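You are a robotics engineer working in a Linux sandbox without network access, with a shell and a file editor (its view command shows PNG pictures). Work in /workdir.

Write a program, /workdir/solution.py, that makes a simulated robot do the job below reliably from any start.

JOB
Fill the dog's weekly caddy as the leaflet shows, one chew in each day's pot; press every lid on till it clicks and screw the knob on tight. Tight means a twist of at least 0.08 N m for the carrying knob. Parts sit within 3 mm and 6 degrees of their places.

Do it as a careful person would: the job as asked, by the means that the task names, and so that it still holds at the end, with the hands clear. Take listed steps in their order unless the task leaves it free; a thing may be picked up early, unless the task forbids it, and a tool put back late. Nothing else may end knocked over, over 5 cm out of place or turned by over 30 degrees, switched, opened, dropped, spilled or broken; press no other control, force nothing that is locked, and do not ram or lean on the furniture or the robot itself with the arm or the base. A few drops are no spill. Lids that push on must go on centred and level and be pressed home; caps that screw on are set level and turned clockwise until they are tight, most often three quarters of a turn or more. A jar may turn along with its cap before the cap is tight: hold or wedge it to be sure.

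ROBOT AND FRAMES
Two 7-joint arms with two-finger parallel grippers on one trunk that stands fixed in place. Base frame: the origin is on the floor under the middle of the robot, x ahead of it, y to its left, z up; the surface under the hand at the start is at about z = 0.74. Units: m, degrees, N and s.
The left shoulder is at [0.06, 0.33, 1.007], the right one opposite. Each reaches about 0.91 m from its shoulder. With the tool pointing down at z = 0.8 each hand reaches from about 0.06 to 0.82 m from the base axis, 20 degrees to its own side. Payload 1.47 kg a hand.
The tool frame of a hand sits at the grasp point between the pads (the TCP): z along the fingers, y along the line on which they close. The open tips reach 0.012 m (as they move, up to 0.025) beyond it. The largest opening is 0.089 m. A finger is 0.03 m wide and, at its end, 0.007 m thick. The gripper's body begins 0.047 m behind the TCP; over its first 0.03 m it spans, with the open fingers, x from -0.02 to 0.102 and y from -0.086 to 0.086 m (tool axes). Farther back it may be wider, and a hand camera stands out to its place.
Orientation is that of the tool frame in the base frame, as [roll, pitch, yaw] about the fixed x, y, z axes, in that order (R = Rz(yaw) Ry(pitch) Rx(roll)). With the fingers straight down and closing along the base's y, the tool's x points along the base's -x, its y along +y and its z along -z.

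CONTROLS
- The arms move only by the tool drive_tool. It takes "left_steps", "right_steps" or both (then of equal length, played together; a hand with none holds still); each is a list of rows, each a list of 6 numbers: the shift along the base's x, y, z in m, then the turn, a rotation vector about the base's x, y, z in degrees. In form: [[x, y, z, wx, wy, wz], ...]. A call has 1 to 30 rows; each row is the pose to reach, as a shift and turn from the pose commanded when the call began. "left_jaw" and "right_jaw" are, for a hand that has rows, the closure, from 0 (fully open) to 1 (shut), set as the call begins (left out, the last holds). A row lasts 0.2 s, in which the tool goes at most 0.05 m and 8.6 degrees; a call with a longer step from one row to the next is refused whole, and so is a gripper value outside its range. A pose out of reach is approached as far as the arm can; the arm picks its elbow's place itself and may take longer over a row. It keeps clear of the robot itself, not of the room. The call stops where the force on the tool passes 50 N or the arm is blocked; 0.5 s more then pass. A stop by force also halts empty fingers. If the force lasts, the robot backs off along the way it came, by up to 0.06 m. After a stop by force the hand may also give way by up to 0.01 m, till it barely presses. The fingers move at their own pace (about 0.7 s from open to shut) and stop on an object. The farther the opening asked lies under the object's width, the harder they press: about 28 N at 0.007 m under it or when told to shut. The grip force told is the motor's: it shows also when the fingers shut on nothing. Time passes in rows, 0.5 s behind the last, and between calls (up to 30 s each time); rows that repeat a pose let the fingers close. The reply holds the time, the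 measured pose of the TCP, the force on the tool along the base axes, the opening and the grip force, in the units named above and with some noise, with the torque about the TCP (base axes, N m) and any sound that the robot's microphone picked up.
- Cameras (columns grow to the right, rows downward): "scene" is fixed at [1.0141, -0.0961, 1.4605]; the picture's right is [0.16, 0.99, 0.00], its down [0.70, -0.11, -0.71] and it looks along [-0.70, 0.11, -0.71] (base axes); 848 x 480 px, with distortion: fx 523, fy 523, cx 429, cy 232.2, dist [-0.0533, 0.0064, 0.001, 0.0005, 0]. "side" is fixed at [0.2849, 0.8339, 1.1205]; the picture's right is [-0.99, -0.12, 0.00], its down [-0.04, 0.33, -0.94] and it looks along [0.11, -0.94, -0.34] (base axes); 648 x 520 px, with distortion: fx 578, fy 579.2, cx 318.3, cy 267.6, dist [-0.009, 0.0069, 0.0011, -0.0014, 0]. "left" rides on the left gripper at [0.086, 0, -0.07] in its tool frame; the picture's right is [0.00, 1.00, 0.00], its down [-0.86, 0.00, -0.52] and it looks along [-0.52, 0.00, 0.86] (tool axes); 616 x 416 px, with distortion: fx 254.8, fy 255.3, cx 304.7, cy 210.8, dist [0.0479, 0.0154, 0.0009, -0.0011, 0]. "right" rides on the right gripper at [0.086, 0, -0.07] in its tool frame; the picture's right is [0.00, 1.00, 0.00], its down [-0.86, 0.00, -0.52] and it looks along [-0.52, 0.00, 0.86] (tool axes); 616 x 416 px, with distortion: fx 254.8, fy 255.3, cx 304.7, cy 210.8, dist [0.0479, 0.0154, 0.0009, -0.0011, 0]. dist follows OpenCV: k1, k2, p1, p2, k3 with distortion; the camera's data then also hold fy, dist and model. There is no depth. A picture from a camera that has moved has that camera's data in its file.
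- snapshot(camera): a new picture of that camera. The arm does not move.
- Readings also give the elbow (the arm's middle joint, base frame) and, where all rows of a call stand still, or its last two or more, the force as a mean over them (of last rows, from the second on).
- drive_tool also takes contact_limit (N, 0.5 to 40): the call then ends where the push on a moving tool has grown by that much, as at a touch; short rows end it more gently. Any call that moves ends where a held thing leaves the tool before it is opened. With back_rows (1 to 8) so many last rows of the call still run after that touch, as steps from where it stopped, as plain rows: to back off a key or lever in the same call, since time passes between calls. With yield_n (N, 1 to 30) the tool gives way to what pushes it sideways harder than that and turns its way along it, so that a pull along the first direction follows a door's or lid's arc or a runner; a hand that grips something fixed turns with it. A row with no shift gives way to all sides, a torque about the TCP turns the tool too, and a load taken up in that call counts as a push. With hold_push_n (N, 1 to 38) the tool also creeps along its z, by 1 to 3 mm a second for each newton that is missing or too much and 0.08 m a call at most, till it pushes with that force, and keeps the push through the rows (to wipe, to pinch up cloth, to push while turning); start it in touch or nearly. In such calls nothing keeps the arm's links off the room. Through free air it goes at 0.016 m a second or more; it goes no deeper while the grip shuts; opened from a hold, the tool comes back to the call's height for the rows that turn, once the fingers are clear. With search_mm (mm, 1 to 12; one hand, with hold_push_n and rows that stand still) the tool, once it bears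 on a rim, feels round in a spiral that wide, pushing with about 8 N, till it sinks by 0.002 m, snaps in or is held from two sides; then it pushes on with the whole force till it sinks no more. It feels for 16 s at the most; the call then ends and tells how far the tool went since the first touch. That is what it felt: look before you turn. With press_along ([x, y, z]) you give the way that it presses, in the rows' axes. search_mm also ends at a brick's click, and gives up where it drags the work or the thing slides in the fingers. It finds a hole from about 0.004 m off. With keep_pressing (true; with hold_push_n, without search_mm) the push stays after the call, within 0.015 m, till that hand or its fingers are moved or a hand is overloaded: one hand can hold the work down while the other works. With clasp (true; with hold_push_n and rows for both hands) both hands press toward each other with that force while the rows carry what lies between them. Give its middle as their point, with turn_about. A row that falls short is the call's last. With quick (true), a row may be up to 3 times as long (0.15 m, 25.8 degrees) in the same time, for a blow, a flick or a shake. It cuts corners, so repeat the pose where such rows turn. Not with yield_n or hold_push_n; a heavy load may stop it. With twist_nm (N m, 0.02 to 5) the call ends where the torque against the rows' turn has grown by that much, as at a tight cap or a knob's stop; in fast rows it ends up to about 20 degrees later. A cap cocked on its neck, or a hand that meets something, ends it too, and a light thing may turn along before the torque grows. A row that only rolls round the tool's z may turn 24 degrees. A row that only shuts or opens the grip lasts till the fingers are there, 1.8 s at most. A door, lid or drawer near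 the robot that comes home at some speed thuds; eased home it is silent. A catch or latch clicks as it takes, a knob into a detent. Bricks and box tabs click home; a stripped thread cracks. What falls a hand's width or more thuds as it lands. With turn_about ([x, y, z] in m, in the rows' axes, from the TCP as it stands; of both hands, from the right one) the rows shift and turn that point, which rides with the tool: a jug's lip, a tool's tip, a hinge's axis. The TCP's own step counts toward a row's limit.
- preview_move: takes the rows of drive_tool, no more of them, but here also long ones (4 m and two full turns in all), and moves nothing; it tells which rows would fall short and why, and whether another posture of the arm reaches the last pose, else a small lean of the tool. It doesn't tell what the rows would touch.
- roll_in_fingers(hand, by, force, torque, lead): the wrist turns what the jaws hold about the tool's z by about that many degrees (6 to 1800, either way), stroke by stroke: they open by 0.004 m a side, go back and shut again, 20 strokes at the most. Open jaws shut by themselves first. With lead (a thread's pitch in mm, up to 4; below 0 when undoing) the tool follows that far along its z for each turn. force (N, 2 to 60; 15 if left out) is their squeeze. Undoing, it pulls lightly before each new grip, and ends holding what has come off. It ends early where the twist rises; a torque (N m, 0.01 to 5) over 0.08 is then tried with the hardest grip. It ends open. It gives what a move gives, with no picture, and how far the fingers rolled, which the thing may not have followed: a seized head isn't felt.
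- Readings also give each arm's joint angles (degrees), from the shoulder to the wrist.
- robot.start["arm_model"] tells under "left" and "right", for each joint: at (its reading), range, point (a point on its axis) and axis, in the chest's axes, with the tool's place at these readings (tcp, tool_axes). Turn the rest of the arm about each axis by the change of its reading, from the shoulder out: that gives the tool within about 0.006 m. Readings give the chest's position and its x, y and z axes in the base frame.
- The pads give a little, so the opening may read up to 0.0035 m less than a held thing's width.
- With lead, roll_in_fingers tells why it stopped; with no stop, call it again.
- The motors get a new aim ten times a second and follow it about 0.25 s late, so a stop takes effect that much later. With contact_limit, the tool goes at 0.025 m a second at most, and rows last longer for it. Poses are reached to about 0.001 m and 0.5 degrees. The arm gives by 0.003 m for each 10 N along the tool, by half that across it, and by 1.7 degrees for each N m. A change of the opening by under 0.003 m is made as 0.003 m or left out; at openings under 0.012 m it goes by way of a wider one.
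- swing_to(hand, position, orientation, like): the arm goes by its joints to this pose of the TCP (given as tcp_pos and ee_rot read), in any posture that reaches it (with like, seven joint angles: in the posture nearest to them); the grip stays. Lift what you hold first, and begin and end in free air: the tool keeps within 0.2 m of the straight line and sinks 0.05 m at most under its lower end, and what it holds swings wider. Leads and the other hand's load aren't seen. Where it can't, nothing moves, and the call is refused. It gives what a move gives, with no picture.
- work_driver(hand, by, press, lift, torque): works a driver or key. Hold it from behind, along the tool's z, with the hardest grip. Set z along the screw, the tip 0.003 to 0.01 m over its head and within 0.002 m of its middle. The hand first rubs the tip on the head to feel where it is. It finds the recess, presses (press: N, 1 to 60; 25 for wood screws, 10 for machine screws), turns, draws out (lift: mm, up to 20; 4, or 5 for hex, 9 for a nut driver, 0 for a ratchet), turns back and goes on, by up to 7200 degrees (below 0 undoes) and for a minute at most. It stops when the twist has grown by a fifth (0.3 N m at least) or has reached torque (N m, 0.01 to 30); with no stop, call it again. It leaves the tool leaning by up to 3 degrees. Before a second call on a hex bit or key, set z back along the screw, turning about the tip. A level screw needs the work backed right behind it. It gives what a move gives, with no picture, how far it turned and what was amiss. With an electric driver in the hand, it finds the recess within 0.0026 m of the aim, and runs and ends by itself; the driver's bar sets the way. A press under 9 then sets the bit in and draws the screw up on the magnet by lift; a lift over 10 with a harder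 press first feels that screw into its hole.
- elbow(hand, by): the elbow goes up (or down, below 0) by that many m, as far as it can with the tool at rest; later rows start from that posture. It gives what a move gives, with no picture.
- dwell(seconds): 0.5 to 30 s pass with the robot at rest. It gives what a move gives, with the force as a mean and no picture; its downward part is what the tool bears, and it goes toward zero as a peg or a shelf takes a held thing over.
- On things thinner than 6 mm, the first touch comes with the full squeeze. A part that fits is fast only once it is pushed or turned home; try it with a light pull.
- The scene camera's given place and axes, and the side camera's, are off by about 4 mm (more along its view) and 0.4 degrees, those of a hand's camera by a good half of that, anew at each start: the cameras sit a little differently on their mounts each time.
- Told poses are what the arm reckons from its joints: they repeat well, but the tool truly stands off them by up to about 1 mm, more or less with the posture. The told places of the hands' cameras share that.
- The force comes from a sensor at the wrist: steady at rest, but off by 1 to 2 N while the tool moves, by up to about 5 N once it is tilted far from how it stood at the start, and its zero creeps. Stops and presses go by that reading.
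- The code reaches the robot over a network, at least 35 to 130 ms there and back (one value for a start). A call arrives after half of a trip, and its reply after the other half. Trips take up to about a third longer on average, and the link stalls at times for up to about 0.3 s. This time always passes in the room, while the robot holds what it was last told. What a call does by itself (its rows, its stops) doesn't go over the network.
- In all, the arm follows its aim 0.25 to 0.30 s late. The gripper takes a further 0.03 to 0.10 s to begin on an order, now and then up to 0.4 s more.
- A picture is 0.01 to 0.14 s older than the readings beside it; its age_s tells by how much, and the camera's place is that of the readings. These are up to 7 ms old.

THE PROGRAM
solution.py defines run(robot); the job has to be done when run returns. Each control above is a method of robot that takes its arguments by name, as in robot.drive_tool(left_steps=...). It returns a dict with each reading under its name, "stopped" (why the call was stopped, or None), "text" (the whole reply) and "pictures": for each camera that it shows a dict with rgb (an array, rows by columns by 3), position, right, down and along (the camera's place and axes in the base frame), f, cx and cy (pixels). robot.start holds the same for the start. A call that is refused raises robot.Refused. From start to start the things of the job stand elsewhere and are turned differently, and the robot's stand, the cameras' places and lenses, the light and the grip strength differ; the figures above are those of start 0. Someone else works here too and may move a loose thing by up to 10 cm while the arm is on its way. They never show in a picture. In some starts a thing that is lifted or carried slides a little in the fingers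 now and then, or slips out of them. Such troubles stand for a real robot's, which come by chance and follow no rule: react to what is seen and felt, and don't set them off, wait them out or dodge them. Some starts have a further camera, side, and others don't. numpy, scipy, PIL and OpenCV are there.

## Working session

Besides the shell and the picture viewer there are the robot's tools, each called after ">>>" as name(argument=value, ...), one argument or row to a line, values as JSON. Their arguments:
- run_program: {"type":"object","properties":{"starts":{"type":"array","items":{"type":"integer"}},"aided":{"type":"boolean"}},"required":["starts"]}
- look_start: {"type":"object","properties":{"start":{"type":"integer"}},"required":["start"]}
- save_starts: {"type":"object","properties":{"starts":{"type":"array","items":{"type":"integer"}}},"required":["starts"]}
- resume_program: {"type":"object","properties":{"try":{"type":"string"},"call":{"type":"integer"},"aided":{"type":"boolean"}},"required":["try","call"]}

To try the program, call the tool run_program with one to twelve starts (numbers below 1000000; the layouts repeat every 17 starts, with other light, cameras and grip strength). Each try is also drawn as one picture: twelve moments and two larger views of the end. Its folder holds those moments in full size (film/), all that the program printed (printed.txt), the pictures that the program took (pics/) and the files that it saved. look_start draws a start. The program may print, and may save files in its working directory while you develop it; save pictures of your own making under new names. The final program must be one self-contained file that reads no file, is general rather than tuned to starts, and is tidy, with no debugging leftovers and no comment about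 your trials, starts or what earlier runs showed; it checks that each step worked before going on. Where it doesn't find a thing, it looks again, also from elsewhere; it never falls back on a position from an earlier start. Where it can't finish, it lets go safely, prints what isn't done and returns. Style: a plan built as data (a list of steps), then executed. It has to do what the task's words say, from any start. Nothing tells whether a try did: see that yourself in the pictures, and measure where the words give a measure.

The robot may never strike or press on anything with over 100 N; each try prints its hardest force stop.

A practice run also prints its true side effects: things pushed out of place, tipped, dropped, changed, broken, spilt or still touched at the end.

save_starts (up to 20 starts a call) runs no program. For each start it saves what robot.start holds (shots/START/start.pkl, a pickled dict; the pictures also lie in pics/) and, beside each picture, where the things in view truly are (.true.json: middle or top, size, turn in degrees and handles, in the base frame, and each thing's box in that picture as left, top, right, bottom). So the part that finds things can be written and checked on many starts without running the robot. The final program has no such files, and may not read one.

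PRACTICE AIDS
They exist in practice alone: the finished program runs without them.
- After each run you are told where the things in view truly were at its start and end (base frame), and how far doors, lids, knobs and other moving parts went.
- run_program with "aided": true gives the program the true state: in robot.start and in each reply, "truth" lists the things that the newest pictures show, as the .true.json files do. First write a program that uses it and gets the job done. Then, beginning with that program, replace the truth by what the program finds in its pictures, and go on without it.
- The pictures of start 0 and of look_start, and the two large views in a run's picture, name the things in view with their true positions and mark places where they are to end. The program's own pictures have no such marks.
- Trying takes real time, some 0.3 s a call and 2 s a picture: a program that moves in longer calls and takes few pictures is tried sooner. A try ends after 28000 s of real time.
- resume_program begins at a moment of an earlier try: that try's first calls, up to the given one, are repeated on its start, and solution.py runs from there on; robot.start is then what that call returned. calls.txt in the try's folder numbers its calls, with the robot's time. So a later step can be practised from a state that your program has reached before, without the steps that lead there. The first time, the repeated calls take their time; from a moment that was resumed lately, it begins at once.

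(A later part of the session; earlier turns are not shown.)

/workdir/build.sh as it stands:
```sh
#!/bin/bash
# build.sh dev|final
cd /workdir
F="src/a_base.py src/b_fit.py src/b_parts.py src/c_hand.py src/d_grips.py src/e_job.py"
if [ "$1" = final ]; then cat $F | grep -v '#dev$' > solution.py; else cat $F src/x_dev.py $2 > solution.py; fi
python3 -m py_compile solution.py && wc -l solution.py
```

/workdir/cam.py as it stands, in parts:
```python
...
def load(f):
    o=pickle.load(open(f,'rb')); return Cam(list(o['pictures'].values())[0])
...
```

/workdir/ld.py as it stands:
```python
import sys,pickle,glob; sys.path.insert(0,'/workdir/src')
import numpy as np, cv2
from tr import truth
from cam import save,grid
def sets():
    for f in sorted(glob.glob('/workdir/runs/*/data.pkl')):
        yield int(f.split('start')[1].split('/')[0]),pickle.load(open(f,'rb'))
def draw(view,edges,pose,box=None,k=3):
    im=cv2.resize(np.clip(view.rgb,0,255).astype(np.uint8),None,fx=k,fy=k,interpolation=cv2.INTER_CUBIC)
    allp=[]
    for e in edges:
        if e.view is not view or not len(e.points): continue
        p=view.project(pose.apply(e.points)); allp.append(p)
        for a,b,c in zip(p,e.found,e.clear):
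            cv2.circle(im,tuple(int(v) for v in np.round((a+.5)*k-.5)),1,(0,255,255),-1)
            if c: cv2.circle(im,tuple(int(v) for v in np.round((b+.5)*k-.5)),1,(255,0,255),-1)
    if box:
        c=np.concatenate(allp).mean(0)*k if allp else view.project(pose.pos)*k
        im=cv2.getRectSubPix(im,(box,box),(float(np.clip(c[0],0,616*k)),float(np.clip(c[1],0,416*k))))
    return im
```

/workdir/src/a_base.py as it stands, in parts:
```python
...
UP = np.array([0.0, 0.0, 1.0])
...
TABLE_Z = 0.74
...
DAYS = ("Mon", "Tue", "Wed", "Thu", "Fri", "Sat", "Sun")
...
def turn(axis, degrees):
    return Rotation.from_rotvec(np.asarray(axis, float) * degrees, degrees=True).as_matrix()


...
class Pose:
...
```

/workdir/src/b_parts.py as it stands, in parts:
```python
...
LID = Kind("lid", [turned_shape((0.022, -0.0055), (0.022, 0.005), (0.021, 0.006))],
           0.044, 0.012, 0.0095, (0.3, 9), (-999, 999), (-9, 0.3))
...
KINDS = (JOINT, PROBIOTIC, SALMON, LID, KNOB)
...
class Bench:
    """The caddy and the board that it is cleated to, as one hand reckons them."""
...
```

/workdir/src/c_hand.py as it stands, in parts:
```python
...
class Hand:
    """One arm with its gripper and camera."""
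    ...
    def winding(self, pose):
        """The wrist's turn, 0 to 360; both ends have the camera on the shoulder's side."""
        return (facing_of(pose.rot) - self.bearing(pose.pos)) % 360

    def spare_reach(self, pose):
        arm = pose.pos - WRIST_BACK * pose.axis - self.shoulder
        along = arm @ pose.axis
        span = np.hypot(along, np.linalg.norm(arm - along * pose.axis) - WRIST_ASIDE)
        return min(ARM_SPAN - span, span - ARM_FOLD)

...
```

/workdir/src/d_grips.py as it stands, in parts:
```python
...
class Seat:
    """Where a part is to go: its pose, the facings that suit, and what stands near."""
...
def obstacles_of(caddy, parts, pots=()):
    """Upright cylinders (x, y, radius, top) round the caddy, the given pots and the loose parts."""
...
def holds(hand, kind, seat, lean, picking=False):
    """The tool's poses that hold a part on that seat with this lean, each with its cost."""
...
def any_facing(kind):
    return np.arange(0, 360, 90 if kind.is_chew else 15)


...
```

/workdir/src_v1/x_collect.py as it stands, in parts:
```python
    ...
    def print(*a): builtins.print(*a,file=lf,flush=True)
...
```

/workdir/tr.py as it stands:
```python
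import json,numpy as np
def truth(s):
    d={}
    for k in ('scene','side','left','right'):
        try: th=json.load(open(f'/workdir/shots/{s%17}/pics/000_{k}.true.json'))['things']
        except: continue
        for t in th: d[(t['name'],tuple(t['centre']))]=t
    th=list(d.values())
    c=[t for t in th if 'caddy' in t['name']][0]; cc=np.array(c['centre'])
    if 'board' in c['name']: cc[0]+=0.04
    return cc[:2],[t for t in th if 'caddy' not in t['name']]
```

```bash
cd /workdir && sed -n 290,550p src/e_job.py; cat src/x_dev.py
```

```text
        view, expected = hand.look(), hand.held.pose
        pose, share = locate_held(view, hand.pose, hand.held)
        trace("held", pose, share, "prior", expected, "true", true_in_hand(hand), hand.opening)  #dev
        if self.tries < 3 and (share < 0.3 or not pose.is_near(expected, 0.004 if step.kind.is_chew else 0.0025, 10)):
            raise Setback(f"the {step.kind.name} has slid in the fingers")
        hand.held.pose = Pose(pose.pos, expected.rot) if angle_between(pose.axis, expected.axis) < 2.5 else pose
        for piece in step.kind.pieces:
            hide(view, (hand.pose @ pose).apply(1.1 * piece))
        return self.aim(place, final_seat(self.track_caddy(view), step.kind, step.day).pose.pos)

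    def seat(self, tool, within):
        """Lowers the held part onto its seat, and feels for the way in if it bears on a rim."""
        hand = self.hand
        hand.go(tool.shifted(0.014 * UP), step=0.02)
        above = hand.touch(tool, 0.007)
        trace("touch", hand.pose.pos - tool.pos, hand.read("force"), hand.sounds)  #dev
        if above > within and hand.is_holding():
            hand.drive(3 * STILL, hold_push_n=9, search_mm=4)
            hand.drive(3 * STILL, hold_push_n=1)
            above = hand.pose.pos[2] - tool.pos[2]
            trace("search", hand.pose.pos - tool.pos, hand.pose, hand.read("force"), hand.sounds)  #dev
        if above > within + 0.002 or not hand.is_holding():
            raise Setback(f"the {hand.held.kind.name} did not go onto its seat")

    def lay_fingers_on(self, point, leans, opening, spin=0.0):
        """Lowers the finger ends onto the point; returns how far above it they met something."""
        hand = self.hand
        tool = fingertip(point, *best_touch(hand, point, leans, opening, spin), opening)
        hand.travel(tool.shifted(0.012 * UP), opening=opening)
        above = hand.touch(tool)
        trace("laid", tool, hand.pose.pos - tool.pos, hand.read("force"), hand.read("joint angles"))  #dev
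        return above

    # -------- chews

    def fill(self, step):
        """Lets a chew down into its pot as far as the rim lets the fingers go, and sees that it is there."""
        if self.let_fall and self.look_in_pot(step)[0]:
            return
        self.let_fall = False
        tool = self.line_up(self.bring(step), step)
        hand = self.hand
        tool = tool.shifted((TABLE_Z + RIM_H + 0.001 - tool.apply(finger_points(step.kind.width))[:, 2].min()) * UP)
        hand.go(tool.shifted(0.02 * UP), step=0.02)
        if hand.touch(tool, 0.0) > 0.004 or not hand.is_holding():
            raise Setback(f"the {step.kind.name} did not go into the pot")
        self.let_fall = True
        self.let_go(0.006, 0.02)
        self.last_look = self.look_in_pot(step)
        if not self.last_look[0]:
            self.let_fall = False
            raise Setback(f"the {step.kind.name} is not in the pot")

    def square_up(self, step):
        """Slides and turns the chew, under a finger's corner, till it sits square in the middle of its pot."""
        for round_ in range(5):
            (pose, seat), self.last_look = self.last_look or self.look_in_pot(step), None
            if not pose:
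                raise Setback(f"the {step.kind.name} cannot be seen in its pot")
            shift, spin = seat.pos - pose.pos, wrap(heading(seat.rot[:, 0]) - heading(pose.rot[:, 0]), 90)
            if np.linalg.norm(shift) < (0.0015, 0.002)[round_ > 1] and abs(spin) < (2.5, 3.5)[round_ > 1]:
                return
            self.nudge(pose.pos + step.kind.height / 2 * UP, shift, spin)
        raise Setback(f"the {step.kind.name} does not stay square in its pot")

    def nudge(self, top, shift, spin):
        hand = self.hand
        if self.lay_fingers_on(top + shift / 2, (42, 35), 0.0, spin) < 0.003:
            turns = int(abs(spin) // 6) + 1
            stages = [(0, 0, 1), (0, 0, 1), (0.5, 0, 1), (1, 0, 1), *((1, (i + 1) / turns, 1) for i in range(turns)),
                      (1, 1, 1), (1, 1, 1), (1, 1, 0), (1, 1, -2), (1, 1, -6)]
            hand.drive([np.r_[moved * shift - 0.002 * pressed * UP, 0, 0, turned * spin]
                        for moved, turned, pressed in stages], turn_about=(top - hand.pose.pos).tolist())

    # -------- lids

    def close(self, step):
        """Sets a lid on its pot and presses it till it clicks; a lid that doesn't is taken up and set again."""
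        place = self.bring(step)
        hand = self.hand
        for _ in range(3):
            tool = self.line_up(place, step)
            lid = Part(LID, Pose((tool @ hand.held.pose).pos))
            hand.sounds.clear()
            self.seat(tool, 0.003)
            self.let_go(0.008, 0.018)
            if "snap" in hand.sounds or self.press_home(lid) or self.stays_on(lid, place):
                self.closed.append(step.day)
                trace("RESULT", step.day, hand.sounds)  #dev
                return
        raise Setback("the lid does not click on")

    def press_home(self, lid):
        """Presses on a level lid, harder each time; returns whether it clicked."""
        hand = self.hand
        if self.lay_fingers_on(lid.pose.pos + LID.height / 2 * UP, (0, 8, -8, 16, -16), PRESS_OPENING) < 0.003:
            for force in PRESS_FORCES:
                if "snap" not in hand.sounds:
                    hand.drive(5 * STILL, hold_push_n=force, press_along=[0, 0, -1], yield_n=2)
                    trace("press", force, hand.pose, hand.read("force"), hand.opening, hand.sounds, hand.reply["stopped"])  #dev
            if "snap" not in hand.sounds:
                hand.drive(3 * STILL, hold_push_n=3, press_along=[0, 0, -1])
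                hand.shift(-0.024 * UP, 0.002, contact_limit=40)
                trace("press hard", hand.pose, hand.read("force"), hand.opening, hand.sounds, hand.reply["stopped"])  #dev
        hand.move(hand.pose.shifted(0.006 * UP), hand.pose.shifted(0.03 * UP), step=0.012, rest=0)
        return "snap" in hand.sounds

    def stays_on(self, lid, place):
        """Tries the lid with a light pull; if it comes off, it stays in the fingers."""
        hand = self.hand
        tool = place.shifted((lid.pose.pos - place.apply([0, 0, tip_reach(LID.width)])) * [1, 1, 0])
        hand.travel(tool.shifted(0.02 * UP), opening=LID.width + JAW_PLAY)
        hand.touch(tool, 0.0)
        self.close_on(lid)
        before = hand.read("force")[2]
        for _ in range(4):
            hand.shift(0.0012 * UP, rest=2)
            trace("pull", hand.pose, hand.read("force"), before)  #dev
            if before - hand.read("force")[2] > 3:
                self.let_go()
                return True
        return False

    # -------- the knob

    def start_knob(self, step):
        """Stands the knob on the stud."""
        tool = self.line_up(self.bring(step), step)
        self.seat(tool, 0.002)
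        self.hand.set_opening(KNOB.width + JAW_PLAY)
        self.hand.held = None

    def over_stud(self, top, winding):
        """The tool's pose for turning the knob when its top is at this height."""
        stud = self.hand.bench.caddy.pos
        return Pose(np.r_[stud[:2], top - KNOB.bite + 0.002 + tip_reach(KNOB.width)],
                    tool_rot(self.hand.bearing(stud) + winding))

    def run_down(self):
        """Rolls the knob down its thread till the twist rises."""
        hand, top = self.hand, TABLE_Z + STUD_H + KNOB.height - 0.0035
        for _ in range(9):
            hand.go(self.over_stud(top, 180), opening=KNOB.width + JAW_PLAY)
            stopped = hand.note(self.robot.roll_in_fingers(hand=hand.side, by=360, force=20, torque=0.06,
                                                           lead=KNOB_PITCH))
            trace("rolled", hand.pose, hand.reply.get("fingers rolled"), stopped, hand.read("torque"), hand.opening)  #dev
            if stopped:
                return
            top = max(top - KNOB_PITCH / 1000, TABLE_Z + KNOB_TOP_H)

    def tighten(self):
        """Turns the knob in small steps till the wrist bears the twist; bears down if the caddy turns along."""
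        hand = self.hand
        hand.go(self.over_stud(TABLE_Z + KNOB_TOP_H, 220), opening=KNOB.width + JAW_PLAY)
        hand.drive(3 * STILL)
        idle = hand.read("torque")[2]
        hand.set_opening(KNOB.width - SQUEEZE)
        if abs(hand.opening - KNOB.width) > 0.004:
            raise Setback("the knob is not on the stud")
        for count in range(28):
            hand.drive([[0, 0, 0, 0, 0, -2]] * 3, **({"hold_push_n": 12} if count >= 14 else {}))
            twist = hand.read("torque")[2] - idle
            trace("twist", count, twist, hand.pose, hand.read("force"))  #dev
            if twist >= KNOB_TWIST:
                break
        hand.set_opening(KNOB.width + JAW_PLAY)
        hand.back_off(0.025)
        return twist

    def screw(self, step):
        """Screws the knob on, and feels that it has gone all the way down."""
        if not self.knob_started:
            self.start_knob(step)
            self.knob_started = True
        self.run_down()
        twist = self.tighten()
        above = self.lay_fingers_on(self.hand.bench.caddy.pos + KNOB_TOP_H * UP, (0,), 0.015)
        self.hand.back_off(0.03)
        trace("RESULT knob", twist, above)  #dev
        if twist < KNOB_TWIST or abs(above) > 0.0025:
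            raise Setback(f"the knob is not tight: twist {twist:.2f} N m, {1000 * above:.0f} mm short of its seat")

    # -------- carrying out the plan

    def recover(self):
        """Brings the working hand, empty, into free air."""
        hand = self.hand
        if hand.is_holding():
            hand.back_off(0.02)
            self.set_aside()
        elif hand.held:
            self.parts.append(Part(hand.held.kind, hand.pose @ hand.held.pose, 0.0))
            self.let_fall, hand.held = True, None
        if hand.pose.pos[2] < TABLE_Z + TRAVEL_H - 0.01:
            hand.back_off(0.04)
        if hand.cramped:
            hand.move(hand.pose.shifted(0.08 * UP))
            hand.straighten()

    def attempt(self, step):
        """Carries the step out, trying again after setbacks; returns why it failed, if it did."""
        trouble, self.let_fall = None, False
        for self.tries in range(ATTEMPTS):
            try:
                if trouble or self.hand.held:
                    self.recover()
                return step.action(self, step)
            except (Setback, self.robot.Refused, ValueError) as setback:
                trouble = setback
                trace("SETBACK", step, repr(setback))  #dev
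                if isinstance(setback, ValueError): import traceback; trace(traceback.format_exc())  #dev
            except Impossible as reason:
                return reason
        return trouble

    def stand_clear(self, _):
        self.recover()
        for hand in self.hands:
            hand.park()


@dataclass(eq=False)
class Step:
    """One thing to do, with the earlier steps that have to have worked."""
    title: str
    action: object
    kind: Kind = None
    day: str = None
    needs: tuple = ()

    def __str__(self):  #dev
        return self.title  #dev


LEAFLET = {JOINT: ("Mon", "Thu", "Sat"), PROBIOTIC: ("Tue", "Fri"), SALMON: ("Wed", "Sun")}


def build_plan():
    survey = Step("find the caddy and the parts", Job.survey)
    plan, filled = [survey], {}
    for kind, days in LEAFLET.items():
        for day in days:
            filled[day] = Step(f"put a {kind.name} in the {day} pot", Job.fill, kind, day, (survey,))
            plan += [filled[day], Step(f"square up the {day} chew", Job.square_up, kind, day, (filled[day],))]
    lids = [Step(f"press a lid on the {day} pot", Job.close, LID, day, (filled[day],)) for day in DAYS]
    return [*plan, *lids, Step("screw the knob on tight", Job.screw, KNOB, needs=(survey,)),
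            Step("take the hands clear", Job.stand_clear)]


def run(robot):
    robot = watched(robot)  #dev
    job, done = Job(robot), []
    for step in build_plan():
        trace("STEP", step)  #dev
        trouble = job.attempt(step) if all(need in done for need in step.needs) else "an earlier step failed"
        if trouble:
            print(f"Not done: {step.title} ({trouble})")
        else:
            done.append(step)


# ---- development only
import pickle as _pk
_log = open("log.txt", "w")
_W = None
def _fmt(x):
    if isinstance(x, Pose):
        r = Rotation.from_matrix(x.rot)
        ax = x.axis
        return f"<{np.round(x.pos*1000,1).tolist()} ax{np.round(np.degrees(np.arcsin(np.clip(ax[:2],-1,1))),1).tolist()} h{heading(x.rot[:,0]):.1f}>"
    if isinstance(x, np.ndarray): return str(np.round(x*1000, 1).tolist())
    if isinstance(x, (float, np.floating)): return f"{x:.4g}"
    if isinstance(x, (list, tuple)): return "[" + " ".join(_fmt(y) for y in x) + "]"
    return str(x)
def trace(*a):
    print(f"[{_W.calls} {_W.time:.0f}s p{_W.pics}]", *[_fmt(x) for x in a], file=_log, flush=True)
class _Watched:
    def __init__(s, robot):
        s.r = robot; s.start = robot.start; s.Refused = robot.Refused; s.calls = 0; s.pics = 0; s.time = 0.0
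        s.truth = robot.start.get("truth") or []; s.state = {}
        s.caddy = None
        s.meta = open("meta.pkl", "wb"); s.full = open("replies.txt", "w")
    def __getattr__(s, name):
        f = getattr(s.r, name)
        def call(**k):
            r = f(**k); s.calls += 1; s.time = r.get("time", s.time)
            if name == "snapshot":
                s.pics += 1; s.truth = r.get("truth") or []
                _pk.dump(dict(n=s.pics, call=s.calls, side=k["camera"], state=dict(s.state), truth=s.truth), s.meta); s.meta.flush()
            else:
                s.state.update({a: b for a, b in r.items() if a.startswith(("left_", "right_"))})
                side = k.get("hand") or ("left" if "left_steps" in k else "right")
                print(s.calls, name, side, {a: b for a, b in k.items() if "steps" not in a}, *[r.get(f"{side}_{q}") for q in ("tcp_pos", "ee_rot", "force", "torque", "grip_width", "grasp_force", "joint angles")], r.get("stopped"), r.get("heard"), file=s.full, flush=True)
                if r.get("heard") or (r.get("stopped") and "as much as was asked" not in r["stopped"]): trace("NOTE", name, r.get("stopped"), r.get("heard"))
            return r
        return call
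def watched(robot):
    global _W
    _W = _Watched(robot); return _W
def _near(kind, pos):
    m = [t for t in _W.truth if kind.name in t["name"]]
    return min(m, key=lambda t: np.linalg.norm(np.array(t["centre"]) - pos)) if m else None
def compare(part):
    t = _near(part.kind, part.pose.pos)
    return t and ["err", part.pose.pos - t["centre"], "tilt", t["tilt"], "yaw", t["yaw"]]
def true_in_hand(hand):
    t = _near(hand.held.kind, hand.pose.pos)
    return t and [hand.pose.local(t["centre"]), "tilt", t["tilt"], "yaw", t["yaw"]]
def true_offset(step):
    cs = [t for t in _W.start.get("truth") or [] if "caddy" in t["name"]]
    if not cs: return None
    c = np.array(cs[0]["centre"]); c[2] = TABLE_Z
    if "board" in cs[0]["name"]: c[0] += 0.04
    pos = c + (pot_offset(step.day) if step.day else 0.08 * UP)
    t = _near(step.kind, pos)
    return t and [np.r_[t["centre"][:2] - pos[:2], t["centre"][2]], "tilt", t["tilt"], "yaw", t["yaw"], [(u["centre"], u["yaw"]) for u in _W.truth if "caddy" in u["name"] and "board" not in u["name"]]]
```

```bash
cd /workdir && cat mock.py; cat ed.py; cat rp.py; cat lib.py
```

```text
"""kinematic mock with perfect vision: checks plan logic / python errors on the 17 layouts"""
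import sys,os,pickle,time,numpy as np
sys.path.insert(0,'/workdir')
from tr import truth
os.makedirs('/tmp/mock',exist_ok=True); src=open('/workdir/solution.py').read(); st0=pickle.load(open('/workdir/shots/0/start.pkl','rb')); os.chdir('/tmp/mock')
def one(s,fault=None,seed=0):
    G={'__name__':'sol'}; import types; m=types.ModuleType('sol'); sys.modules['sol']=m; G=m.__dict__; exec(compile(src,'solution.py','exec'),G); globals().update({k:v for k,v in G.items() if not k.startswith('__')})
    rng=np.random.default_rng(seed+s); cc,th=truth(s); caddy=Pose(np.r_[cc,TABLE_Z]); bench=Bench(caddy); parts=[]
    for t in th:
        k=[k for k in KINDS if k.name in t['name']][0]; c=np.array(t['centre']); rot=turn(UP,t['yaw'])
        if k is LID and t['tilt']>5:
            l=bench.board.local(c); way=np.array([np.sign(l[0]),0,0]) if abs(l[0])-0.16>abs(l[1])-0.32 else np.array([0,np.sign(l[1]),0])
            rot=turn(np.cross(UP,way),t['tilt'])
        if k is KNOB and t['tilt']>5: rot=turn(level(40+40*seed),73)
        parts.append(Part(k,Pose(c,rot)))
    class R:
        Refused=type('Refused',(Exception,),{}); start=st0
        def __init__(r):
            r.s={k:v for k,v in st0.items() if k!='pictures'}; r.held={}; r.t=0; r.turns=0; r.notes=[]; r.touched=None
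        def pose(r,h): return Pose(np.array(r.s[h+'_tcp_pos']),Rotation.from_euler('xyz',r.s[h+'_ee_rot'],degrees=True).as_matrix())
        def put(r,h,p):
            H=Hand(r,h); r.s[h+'_tcp_pos']=list(p.pos); r.s[h+'_ee_rot']=list(Rotation.from_matrix(p.rot).as_euler('xyz',degrees=True))
            r.s[h+'_joint angles']=[0]*6+[H.sign*(H.winding(p)-180)]
            if H.spare_reach(p)<0: r.notes.append(f'reach{H.spare_reach(p):.3f}')
            if h in r.held: r.held[h][0].pose=p@r.held[h][1]
        def out(r,**k): return dict(dict(r.s,stopped=None,time=r.t,heard=None),**k)
        def drive_tool(r,**k):
            h='left' if 'left_steps' in k else 'right'; rows=np.array(k[h+'_steps']); p=r.pose(h); assert len(rows)<=30,len(rows)
            d=np.diff(np.r_[np.zeros((1,6)),rows],axis=0); assert np.linalg.norm(d[:,:3],axis=1).max()<=0.05
            rr=Rotation.from_rotvec(np.r_[np.zeros((1,3)),rows[:,3:]],degrees=True); assert np.degrees((rr[1:]*rr[:-1].inv()).magnitude()).max()<=8.6
            r.t+=0.2*len(rows)+0.7; heard=None
            if h+'_jaw' in k:
                op=FULL_OPENING*(1-k[h+'_jaw']); tip=p.apply([0,0,0.022]); near=[q for q in parts if np.linalg.norm(q.pose.pos-tip)<0.014 and op<q.kind.width]
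                if near: r.held[h]=(near[0],p.inverse()@near[0].pose); op=near[0].kind.width
                elif h in r.held:
                    q=r.held.pop(h)[0]
                    if q.kind.is_chew and flat_distance(q.pose.pos,caddy.pos)<0.08: q.pose=Pose(np.r_[q.pose.pos[:2]+rng.normal(0,0.002,2),0.778],turn(UP,rng.normal(0,15)))
                r.s[h+'_grip_width']=op
            a=np.array(k.get('turn_about',[0,0,0])); rot=turn(rows[-1,3:],1)
            if 'turn_about' in k:
                q=min(parts,key=lambda q:np.linalg.norm(q.pose.pos-p.pos-a)); q.pose=Pose(q.pose.pos+rows[-1,:3]*[1,1,0],rot@q.pose.rot)
            new=Pose(p.pos+a-rot@a+rows[-1,:3],rot@p.rot)
            if 'contact_limit' in k and rows[-1,2]<0 and flat_distance(new.pos,caddy.pos)<0.1 and not(h in r.held and r.held[h][0].kind.is_chew): new=new.shifted(UP*(0.007 if h in r.held else 0.004))
            r.put(h,new)
            if fault=='slip' and h in r.held and np.linalg.norm(rows[-1,:3])>0.08 and rng.random()<0.25:
                q=r.held.pop(h)[0]; q.pose=Pose(np.r_[p.pos[:2]+rng.normal(0,0.01,2),TABLE_Z+BOARD_H+q.kind.height/2]); r.s[h+'_grip_width']-=0.007
                return r.out(stopped='the held thing left the tool')
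            if k.get('hold_push_n',0)>25 and (fault!='nosnap' or rng.random()<0.3): heard='snap'
            r.s[h+'_torque']=[0,0,r.s[h+'_torque'][2]+0.03 if h in r.held and rows[-1,5]==-2 else 0]
            return r.out(heard=heard)
        def swing_to(r,hand,position,orientation,like): r.put(hand,Pose(np.array(position),Rotation.from_euler('xyz',orientation,degrees=True).as_matrix())); return r.out()
        def roll_in_fingers(r,**k): r.turns+=1; r.t+=28; return r.out(stopped='twist' if r.turns>5 else None)
        def snapshot(r,camera):
            pic=dict(st0['pictures'][camera])
            if camera!='scene': pic['position']=r.pose(camera).apply(CAMERA_AT)
            return dict(pictures={camera:pic})
    robot=R(); near=lambda pos,k: min((q for q in parts if q.kind is k),key=lambda q:np.linalg.norm(q.pose.pos-pos))
    def inpot(v,c,day,k):
        seat=c@chew_seat(day); q=near(seat.pos,k); return q.pose,float(np.linalg.norm(q.pose.pos-seat.pos)<0.012)
    G.update(spot_caddy=lambda v:caddy,calibrate=lambda v,c:(Pose(np.zeros(3)),caddy,1.0),measure_tones=lambda *a:None,hide_fingers=lambda *a:None,
        spot_parts=lambda v,b,*a,**k:[Part(q.kind,Pose(q.pose.pos)) for q in parts if flat_distance(q.pose.pos,v.pose.pos)<1.1*(v.pose.pos[2]-0.75) and flat_distance(q.pose.pos,caddy.pos)>0.1],
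        locate=lambda vs,p,b:(near(p.pose.pos,p.kind).pose,1.0),locate_held=lambda v,t,p:(copy(p.pose),1.0),refit_caddy=lambda v,c,cl:caddy,locate_in_pot=inpot)
    t0=time.time(); G['run'](robot); log=open('log.txt').read()
    ok=sum(flat_distance(q.pose.pos,caddy.pos)<0.07 for q in parts)
    print(s,'placed',ok,'t',round(robot.t),'cpu',round(time.time()-t0),'staged',log.count(' False '),'L/R',log.count('grip left'),log.count('grip right'),robot.notes,[l.split('SETBACK')[1][:90] for l in log.splitlines() if 'SETBACK' in l][:4])
    if 'Traceback' in log: print(log[log.index('Traceback'):][:1200])
if __name__=='__main__':
    for s in (eval(sys.argv[1]) if len(sys.argv)>1 else range(17)): one(s,*sys.argv[2:3])
def sub(f,*pairs):
    s=open(f).read()
    for a,b in pairs:
        assert s.count(a)==1,(f,s.count(a),a)
        s=s.replace(a,b)
    open(f,'w').write(s)
def between(f,a,b,new):
    s=open(f).read(); i=s.index(a); j=s.index(b,i) if b else len(s); open(f,'w').write(s[:i]+new+s[j:])
from lib import *
import re,json,ast
def metas(run):
    out={}
    with open(f'/workdir/runs/{run}/meta.pkl','rb') as f:
        while True:
            try: m=pickle.load(f); out[m['n']]=m
            except EOFError: return out
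def ppose(t):
    m=re.match(r'<(\[.*?\]) ax(\[.*?\]) h([-\d.]+)>',t); p=np.array(ast.literal_eval(m[1]))/1000; a=np.sin(np.radians(ast.literal_eval(m[2])))
    return p,a,float(m[3])
def poses(line,down=False):
    out=[]
    for t in re.findall(r'<.*?>',line):
        p,a,h=ppose(t); z=np.r_[a,np.sqrt(1-a@a)*(-1 if down else 1)]
        x=level(h); x[2]=-(x@z)/z[2]; x=unit(x); out.append(Pose(p,np.c_[x,np.cross(z,x),z]))
    return out
class Run:
    def __init__(s,run):
        s.run=run; s.m=metas(run); s.log=open(f'/workdir/runs/{run}/log.txt').read().splitlines()
        s.files=sorted(f for f in glob.glob(f'/workdir/runs/{run}/pics/*.png') if not f.split('/')[-1].startswith('000_'))
        s.cal={}
        for l in s.log:
            if ' calibrated ' in l: s.cal[l.split()[4]]=poses(l)
        try: s.cal=pickle.load(open(f'/workdir/runs/{run}/cal.pkl','rb')); s.cal={k:[Pose(*p) for p in v] for k,v in s.cal.items()}
        except FileNotFoundError: pass
    def lines(s,key):
        for l in s.log:
            if f'] {key}' in l: yield int(re.match(r'\[\d+ \d+s p(\d+)',l)[1]),l
    def view(s,n):
        f=s.files[n-1]; m=s.m[n]; side=m['side']; j=json.load(open(f[:-4]+'.json')); j['rgb']=cv2.imread(f)[:,:,::-1].copy()
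        v=View(j,s.cal[side][1]); st=m['state']
        v.tool=Pose(np.array(st[side+'_tcp_pos']),Rotation.from_euler('xyz',st[side+'_ee_rot'],degrees=True).as_matrix()); v.opening=st[side+'_grip_width']
        hide_fingers(v,v.tool,v.opening); v.caddy=s.cal[side][0]; v.side=side; v.truth=m['truth']
        return v
    def kind(s,n):
        k=[l for p,l in s.lines('STEP') if p<n][-1]
        return [x for x in KINDS if x.name in k][0]
from ld import *
import time
for f in ('a_base','b_fit','b_parts','c_hand','d_grips'): exec(compile(open(f'/workdir/src/{f}.py').read(),f,'exec'))
def toolof(v):
    Rc=np.array([[0,1,0],[-0.8572,0,-0.5149],[-0.5149,0,0.8572]]).T
    return v.told@Pose(CAMERA_AT,Rotation.from_matrix(Rc).as_matrix()).inverse()
```

```bash
cd /workdir && ./build.sh dev && timeout 550 python3 mock.py "[3,5,11,16]"; grep -n "SETBACK" /tmp/mock/log.txt | head
```

```text
1565 solution.py
Not done: put a probiotic chew in the Fri pot (the right hand has no way to grip the probiotic chew)
Not done: square up the Fri chew (an earlier step failed)
Not done: press a lid on the Fri pot (an earlier step failed)
3 placed 13 t 643 cpu 3 staged 0 L/R 5 8 [] [" put a probiotic chew in the Fri pot Setback('the right hand has no way to grip the probio", " put a probiotic chew in the Fri pot Setback('the right hand has no way to grip the probio", " put a probiotic chew in the Fri pot Setback('the right hand has no way to grip the probio", " put a probiotic chew in the Fri pot Setback('the right hand has no way to grip the probio"]
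Not done: press a lid on the Sun pot (the right hand has no way to grip the lid)
5 placed 14 t 656 cpu 4 staged 0 L/R 6 8 [] [" press a lid on the Sun pot Setback('the right hand has no way to grip the lid')", " press a lid on the Sun pot Setback('the right hand has no way to grip the lid')", " press a lid on the Sun pot Setback('the right hand has no way to grip the lid')", " press a lid on the Sun pot Setback('the right hand has no way to grip the lid')"]
Not done: put a joint chew in the Sat pot (the left hand has no way to grip the joint chew)
Not done: square up the Sat chew (an earlier step failed)
Not done: press a lid on the Sat pot (an earlier step failed)
11 placed 13 t 644 cpu 3 staged 1 L/R 9 5 [] [" put a joint chew in the Sat pot Setback('the left hand has no way to grip the joint chew'", " put a joint chew in the Sat pot Setback('the left hand has no way to grip the joint chew'", " put a joint chew in the Sat pot Setback('the left hand has no way to grip the joint chew'", " put a joint chew in the Sat pot Setback('the left hand has no way to grip the joint chew'"]
16 placed 15 t 678 cpu 3 staged 0 L/R 7 8 ['reach-0.003'] []
```

```bash
cd /workdir && python3 - <<'E'
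from tr import truth
import numpy as np
for s in range(17):
    cc,th=truth(s)
    print(s,np.round(cc,3),' '.join(f"{t['name'].split()[0][:2] if 'chew' in t['name'] else ('L' if 'lid' in t['name'] else 'K')}({t['centre'][0]:.2f},{t['centre'][1]:.2f}{',T%d'%t['tilt'] if t['tilt']>5 else ''})" for t in th))
E
```

```text
0 [0.495 0.03 ] jo(0.37,-0.04) pr(0.35,0.23) sa(0.46,0.32) jo(0.37,0.19) pr(0.55,0.20) jo(0.34,0.33) sa(0.28,-0.01) L(0.30,-0.27) L(0.48,-0.28) L(0.29,0.05,T28) L(0.37,-0.27) L(0.56,-0.19) L(0.45,-0.14) L(0.29,-0.10,T27) K(0.52,0.25)
1 [ 0.445 -0.07 ] jo(0.42,0.22) pr(0.34,0.28,T90) sa(0.29,0.23) jo(0.30,-0.19) pr(0.25,0.12) jo(0.33,0.13) sa(0.33,0.09) L(0.24,0.06,T24) L(0.43,-0.31) L(0.29,-0.27) L(0.42,-0.39,T33) L(0.49,-0.38) L(0.30,-0.37) L(0.30,-0.11) K(0.46,0.16)
2 [ 0.495 -0.02 ] jo(0.36,0.14) pr(0.31,0.05) sa(0.31,-0.01) jo(0.32,0.17) pr(0.40,0.24) jo(0.49,0.25) sa(0.44,0.11) L(0.46,-0.34) L(0.40,-0.26) L(0.61,-0.24) L(0.53,-0.33) L(0.29,-0.22,T27) L(0.33,-0.10) L(0.55,0.19) K(0.36,0.40,T73)
3 [ 0.495 -0.12 ] jo(0.35,-0.07) pr(0.40,0.18) sa(0.31,0.07) jo(0.30,-0.07) pr(0.28,-0.22,T90) jo(0.49,0.14) sa(0.33,0.12) L(0.53,-0.26) L(0.58,-0.38) L(0.30,-0.13) L(0.35,-0.24) L(0.35,-0.45,T28) L(0.43,-0.45,T21) L(0.55,0.02) K(0.37,-0.33)
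4 [0.595 0.03 ] jo(0.42,0.33) pr(0.65,0.16) sa(0.42,0.10) jo(0.46,-0.08) pr(0.45,0.00) jo(0.55,0.38,T90) sa(0.42,0.23) L(0.53,-0.21) L(0.42,-0.18) L(0.68,-0.18) L(0.39,-0.27,T27) L(0.39,-0.02,T26) L(0.60,-0.12) L(0.62,-0.28) K(0.38,0.05)
5 [ 0.495 -0.12 ] jo(0.52,0.08) pr(0.45,0.06) sa(0.57,0.01) jo(0.30,-0.22) pr(0.33,0.15) jo(0.39,0.20) sa(0.34,0.08) L(0.29,-0.06,T32) L(0.51,-0.44,T32) L(0.59,-0.35) L(0.43,-0.32) L(0.38,-0.42) L(0.29,-0.33,T29) L(0.51,-0.28) K(0.33,-0.13)
6 [ 0.645 -0.02 ] jo(0.41,-0.14,T180) pr(0.59,0.33,T90) sa(0.46,-0.02) jo(0.64,0.24) pr(0.61,0.20) jo(0.56,0.26) sa(0.49,0.01) L(0.45,-0.24) L(0.74,-0.19) L(0.63,-0.18) L(0.57,-0.27) L(0.48,-0.33) L(0.71,-0.29) L(0.49,-0.16) K(0.51,0.08)
7 [ 0.595 -0.12 ] jo(0.43,0.09) pr(0.60,0.13) sa(0.40,-0.07) jo(0.60,0.09) pr(0.58,0.18) jo(0.45,-0.17) sa(0.52,0.16) L(0.69,-0.27) L(0.68,-0.37) L(0.65,0.02) L(0.38,-0.21,T22) L(0.61,-0.27) L(0.47,-0.43) L(0.41,-0.35) K(0.44,0.03)
8 [ 0.545 -0.12 ] jo(0.43,-0.03) pr(0.32,0.16,T90) sa(0.57,0.08) jo(0.36,-0.05) pr(0.44,0.02) jo(0.32,-0.26,T90) sa(0.38,0.03) L(0.40,-0.32) L(0.48,-0.28) L(0.65,-0.27) L(0.57,-0.43) L(0.57,-0.27) L(0.65,-0.37) L(0.62,0.02) K(0.39,-0.10)
9 [ 0.545 -0.02 ] jo(0.46,0.18) pr(0.35,-0.07) sa(0.49,0.29) jo(0.49,0.18) pr(0.58,0.24) jo(0.39,0.29) sa(0.54,0.18) L(0.58,0.12) L(0.39,-0.20) L(0.64,-0.22) L(0.34,-0.32,T25) L(0.55,-0.23) L(0.64,-0.32) L(0.48,-0.31) K(0.60,0.19)
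10 [0.595 0.08 ] jo(0.40,-0.03) pr(0.43,0.39) sa(0.60,0.30) jo(0.41,0.20) pr(0.53,0.26) jo(0.51,0.41) sa(0.53,0.30) L(0.47,0.24) L(0.51,-0.11) L(0.53,-0.19) L(0.42,-0.21) L(0.70,-0.11) L(0.68,-0.23) L(0.40,0.05) K(0.60,-0.09)
11 [ 0.495 -0.02 ] jo(0.28,0.29) pr(0.30,0.11) sa(0.45,0.26) jo(0.52,0.18) pr(0.38,0.14) jo(0.57,0.15) sa(0.55,0.11) L(0.34,0.06) L(0.29,-0.21,T25) L(0.42,-0.16) L(0.59,-0.23) L(0.43,-0.33) L(0.51,-0.32) L(0.47,0.11) K(0.59,-0.17)
12 [0.595 0.03 ] jo(0.64,0.15) pr(0.43,0.28) sa(0.58,0.19) jo(0.43,-0.11) pr(0.52,0.33) jo(0.41,0.16) sa(0.43,0.12) L(0.45,0.07) L(0.49,-0.14) L(0.52,-0.30,T24) L(0.43,-0.29) L(0.70,-0.18) L(0.62,-0.26) L(0.57,-0.12) K(0.38,-0.01)
13 [ 0.595 -0.12 ] jo(0.54,0.23,T90) pr(0.43,-0.12) sa(0.64,0.05) jo(0.68,-0.00) pr(0.47,-0.17) jo(0.42,0.09) sa(0.60,0.13) L(0.40,-0.21) L(0.41,-0.35) L(0.45,-0.28) L(0.49,-0.42) L(0.71,-0.30) L(0.64,-0.26) L(0.38,-0.29,T22) K(0.43,0.17)
14 [0.595 0.03 ] jo(0.37,0.05,T90) pr(0.57,0.26) sa(0.60,0.31) jo(0.66,0.23) pr(0.51,0.37,T90) jo(0.41,0.21) sa(0.44,0.03) L(0.41,-0.22) L(0.53,-0.16) L(0.68,-0.10) L(0.49,-0.24) L(0.68,-0.17) L(0.59,-0.29) L(0.60,-0.19) K(0.41,-0.08)
15 [ 0.545 -0.12 ] jo(0.40,-0.21) pr(0.55,0.11) sa(0.35,0.10) jo(0.53,0.07) pr(0.49,0.15) jo(0.60,0.04) sa(0.56,0.14) L(0.64,-0.26) L(0.37,-0.13) L(0.44,-0.29) L(0.64,-0.40) L(0.34,-0.35,T24) L(0.51,-0.45,T23) L(0.35,-0.43,T25) K(0.42,-0.35)
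16 [0.595 0.03 ] jo(0.41,-0.05) pr(0.58,0.32) sa(0.41,0.08) jo(0.42,0.18) pr(0.42,0.34) jo(0.46,0.32) sa(0.44,0.25) L(0.47,-0.10) L(0.48,-0.26) L(0.55,-0.12) L(0.39,-0.22,T34) L(0.69,-0.18) L(0.58,-0.30,T25) L(0.54,-0.20) K(0.57,0.22)
```

```bash
cd /workdir && python3 - <<'E'
import pickle,numpy as np
st=pickle.load(open('shots/0/start.pkl','rb'))
m=st['arm_model']['left']
for k,v in m.items(): print(k,np.round(v,4).tolist())
E
ls runs; grep -n "ARM_FOLD" -r src_v1 | head; grep -n "SETBACK" runs/010_start3/log.txt runs/010_start5/log.txt | cut -c1-200 | head -20
```

```text
at [34.19, -8.63, -17.41, 119.85, -2.76, 68.44, -162.03]
range [[-175.0, 175.0], [-116.0, 118.0], [-175.0, 175.0], [-3.0, 181.0], [-175.0, 175.0], [-95.0, 178.0], [-175.0, 175.0]]
point [[0.06, 0.33, 0.0], [0.06, 0.33, 0.0], [0.0236, 0.3547, 0.2897], [0.0734, 0.3399, 0.2972], [0.4046, 0.2363, 0.2432], [0.4046, 0.2363, 0.2432], [0.4768, 0.2129, 0.1461]]
axis [[0.0, 0.0, -1.0], [0.5619, 0.8272, 0.0], [0.1241, -0.0843, -0.9887], [0.2915, 0.9555, -0.0449], [-0.8844, 0.2871, 0.3679], [0.3087, 0.9512, -0.0001], [0.0005, 0.0, 1.0]]
002_start0
003_start0
004_start0
006_start1
006_start4
007_start1
007_start2
008_start10
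008_start13
008_start15
008_start16
008_start4
008_start6
009_start0
009_start2
010_start1
010_start10
010_start13
010_start15
010_start19
010_start3
010_start4
010_start5
010_start6
010_start8
011_start0
011_start10
011_start3
011_start4
011_start5
011_start8
src_v1/c_hand.py:6:ARM_SPAN, ARM_FOLD, WRIST_BACK, WRIST_ASIDE = 0.649, 0.145, 0.247, 0.076
src_v1/c_hand.py:69:        return min(ARM_SPAN - span, span - ARM_FOLD)
runs/010_start5/log.txt:144:[267 400s p71] SETBACK the lid for Sun the lid has to be taken up afreshTraceback (most recent call last):
  File "<stdin>", line 4, in <module>
    return _wrapfunc(a, 'round', decimals=decimals, out=out)
    return _wrapit(obj, method, *args, **kwds)
    result = getattr(arr, method)(*args, **kwds)
numpy._core._exceptions._UFuncOutputCastingError: Cannot cast ufunc 'multiply' output from dtype('float64') to dtype('bool') with casting rule 'same_kind'
```

```bash
cd /workdir && cat > t11.py <<'E'
from lib import *
from tr import truth
st0=pickle.load(open('shots/0/start.pkl','rb'))
class R: start=st0
for s,name,xy in ((3,'probiotic',(0.28,-0.22)),(11,'joint',(0.28,0.29)),(5,'lid',(0.29,-0.33))):
    cc,th=truth(s); caddy=Pose(np.r_[cc,TABLE_Z]); bench=Bench(caddy)
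    t=min(th,key=lambda t:np.linalg.norm(np.array(t['centre'][:2])-xy)); print(s,t['name'],t['centre'],t['yaw'],t['tilt'])
    k=[k for k in KINDS if k.name in t['name']][0]; rot=turn(UP,t['yaw'])
    if k is LID: rot=turn([0,-1,0],t['tilt'])
    for side in ('left','right'):
        h=Hand(R,side); h.bench=bench
        src=Seat(Pose(np.array(t['centre']),rot),any_facing(k),obstacles_of(caddy,[],DAYS))
        for lean in (0,6,-6,12,-12,20,-20,28,-28,36,-36):
            print(side,lean,[(round(c,1),round(h.winding(p)),round(h.spare_reach(p),3)) for c,p in holds(h,k,src,lean,True)][:6])
E
python3 t11.py
```

```text
3 probiotic chew [0.281, -0.224, 0.748] -68.0 90
left 0 []
left 6 [(np.float64(1.5), 271, np.float64(0.127))]
left -6 [(np.float64(1.5), 91, np.float64(0.127))]
left 12 [(np.float64(1.3), 271, np.float64(0.125))]
left -12 [(np.float64(1.3), 91, np.float64(0.125))]
left 20 [(np.float64(1.2), 271, np.float64(0.121))]
left -20 [(np.float64(1.2), 91, np.float64(0.121))]
left 28 [(np.float64(1.0), 271, np.float64(0.114))]
left -28 [(np.float64(1.0), 91, np.float64(0.114))]
left 36 [(np.float64(1.3), 272, np.float64(0.105))]
left -36 []
right 0 []
right 6 []
right -6 []
right 12 []
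right -12 []
right 20 []
right -20 []
right 28 []
right -28 []
right 36 []
right -36 []
11 joint chew [0.281, 0.292, 0.749] 40.0 0
left 0 []
left 6 []
left -6 []
left 12 []
left -12 []
left 20 []
left -20 []
left 28 []
left -28 []
left 36 []
left -36 []
right 0 [(np.float64(1.9), 330, np.float64(0.065)), (np.float64(1.3), 60, np.float64(0.065)), (np.float64(1.1), 150, np.float64(0.065)), (np.float64(1.1), 240, np.float64(0.065))]
right 6 [(np.float64(1.6), 59, np.float64(0.05)), (np.float64(1.3), 149, np.float64(0.089))]
right -6 [(np.float64(2.2), 329, np.float64(0.089)), (np.float64(1.2), 239, np.float64(0.05))]
right 12 [(np.float64(1.8), 59, np.float64(0.034)), (np.float64(1.7), 149, np.float64(0.112))]
right -12 [(np.float64(2.7), 329, np.float64(0.112)), (np.float64(1.4), 239, np.float64(0.034))]
right 20 []
right -20 []
right 28 []
right -28 []
right 36 []
right -36 []
5 window lid [0.29, -0.325, 0.756] 109.0 29
left 0 [(np.float64(1.1), 71, np.float64(0.062)), (np.float64(0.8), 86, np.float64(0.062)), (np.float64(1.4), 101, np.float64(0.062)), (np.float64(2.6), 117, np.float64(0.062)), (np.float64(3.4), 132, np.float64(0.062)), (np.float64(3.4), 147, np.float64(0.062))]
left 6 [(np.float64(0.9), 71, np.float64(0.058)), (np.float64(1.0), 86, np.float64(0.065)), (np.float64(1.5), 101, np.float64(0.072)), (np.float64(1.7), 115, np.float64(0.078)), (np.float64(2.4), 130, np.float64(0.083)), (np.float64(2.5), 145, np.float64(0.087))]
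left -6 [(np.float64(5.2), 72, np.float64(0.064)), (np.float64(5.1), 103, np.float64(0.05)), (np.float64(3.4), 163, np.float64(0.034)), (np.float64(2.5), 178, np.float64(0.034)), (np.float64(2.4), 193, np.float64(0.036)), (np.float64(1.7), 208, np.float64(0.04))]
left 12 [(np.float64(0.7), 71, np.float64(0.052)), (np.float64(1.0), 85, np.float64(0.066)), (np.float64(2.2), 100, np.float64(0.081)), (np.float64(0.8), 114, np.float64(0.092)), (np.float64(1.6), 129, np.float64(0.103)), (np.float64(2.7), 143, np.float64(0.11))]
left -12 [(np.float64(1.6), 208, np.float64(0.016)), (np.float64(2.4), 223, np.float64(0.026)), (np.float64(1.0), 237, np.float64(0.039)), (np.float64(0.3), 251, np.float64(0.052)), (np.float64(1.0), 265, np.float64(0.066)), (np.float64(2.4), 280, np.float64(0.081))]
left 20 [(np.float64(0.3), 71, np.float64(0.043)), (np.float64(1.2), 85, np.float64(0.066)), (np.float64(3.1), 98, np.float64(0.09)), (np.float64(0.4), 112, np.float64(0.109)), (np.float64(1.7), 127, np.float64(0.126)), (np.float64(3.6), 236, np.float64(0.088))]
left -20 [(np.float64(1.8), 237, np.float64(0.02)), (np.float64(0.2), 251, np.float64(0.043)), (np.float64(1.2), 265, np.float64(0.066)), (np.float64(3.1), 278, np.float64(0.09)), (np.float64(0.8), 292, np.float64(0.109)), (np.float64(2.6), 307, np.float64(0.126))]
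left 28 [(np.float64(0.0), 71, np.float64(0.032)), (np.float64(1.8), 84, np.float64(0.064)), (np.float64(0.4), 111, np.float64(0.121)), (np.float64(2.9), 125, np.float64(0.145))]
left -28 [(np.float64(0.0), 251, np.float64(0.032)), (np.float64(1.8), 264, np.float64(0.064)), (np.float64(0.9), 291, np.float64(0.121)), (np.float64(3.7), 305, np.float64(0.145))]
left 36 [(np.float64(1.8), 70, np.float64(0.018)), (np.float64(3.0), 83, np.float64(0.058)), (np.float64(1.6), 109, np.float64(0.131))]
left -36 [(np.float64(1.7), 250, np.float64(0.018)), (np.float64(3.0), 263, np.float64(0.058)), (np.float64(2.0), 289, np.float64(0.131))]
right 0 []
right 6 []
right -6 []
right 12 []
right -12 []
right 20 []
right -20 []
right 28 []
right -28 []
right 36 [(np.float64(2.8), 35, np.float64(0.033)), (np.float64(2.8), 323, np.float64(0.029))]
right -36 [(np.float64(1.6), 143, np.float64(0.029)), (np.float64(3.0), 167, np.float64(0.044)), (np.float64(0.9), 179, np.float64(0.046)), (np.float64(3.0), 190, np.float64(0.046)), (np.float64(1.6), 215, np.float64(0.033))]
```

View /workdir/start0/pics/000_scene.png

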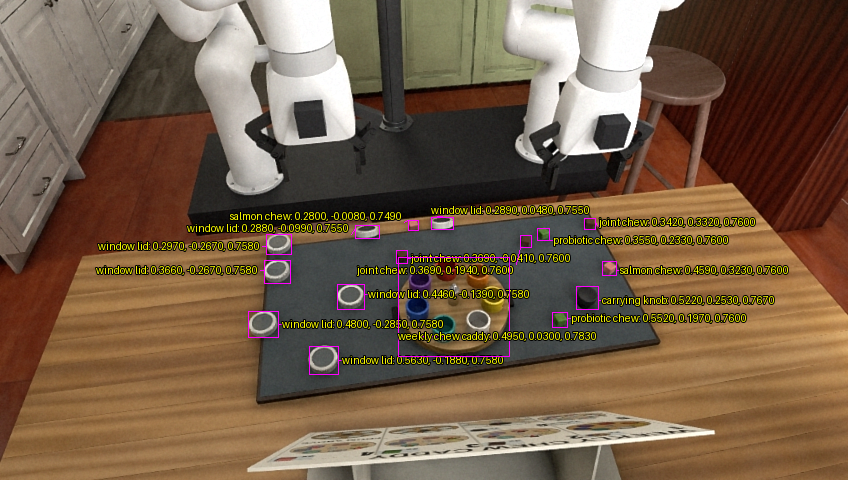

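```bash
cd /workdir && python3 - <<'E'
import cv2,numpy as np,glob
ims=[]
for s in (1,3,5,6,7,10,11,13,15):
    f=glob.glob(f'shots/{s}/pics/*scene.png')[0]
    im=cv2.resize(cv2.imread(f),(530,300)); cv2.putText(im,str(s),(5,25),0,0.8,(0,0,255),2); ims.append(im)
cv2.imwrite('v/m.png',np.vstack([np.hstack(ims[i:i+3]) for i in (0,3,6)]))
E
```

```text
(no output)
```

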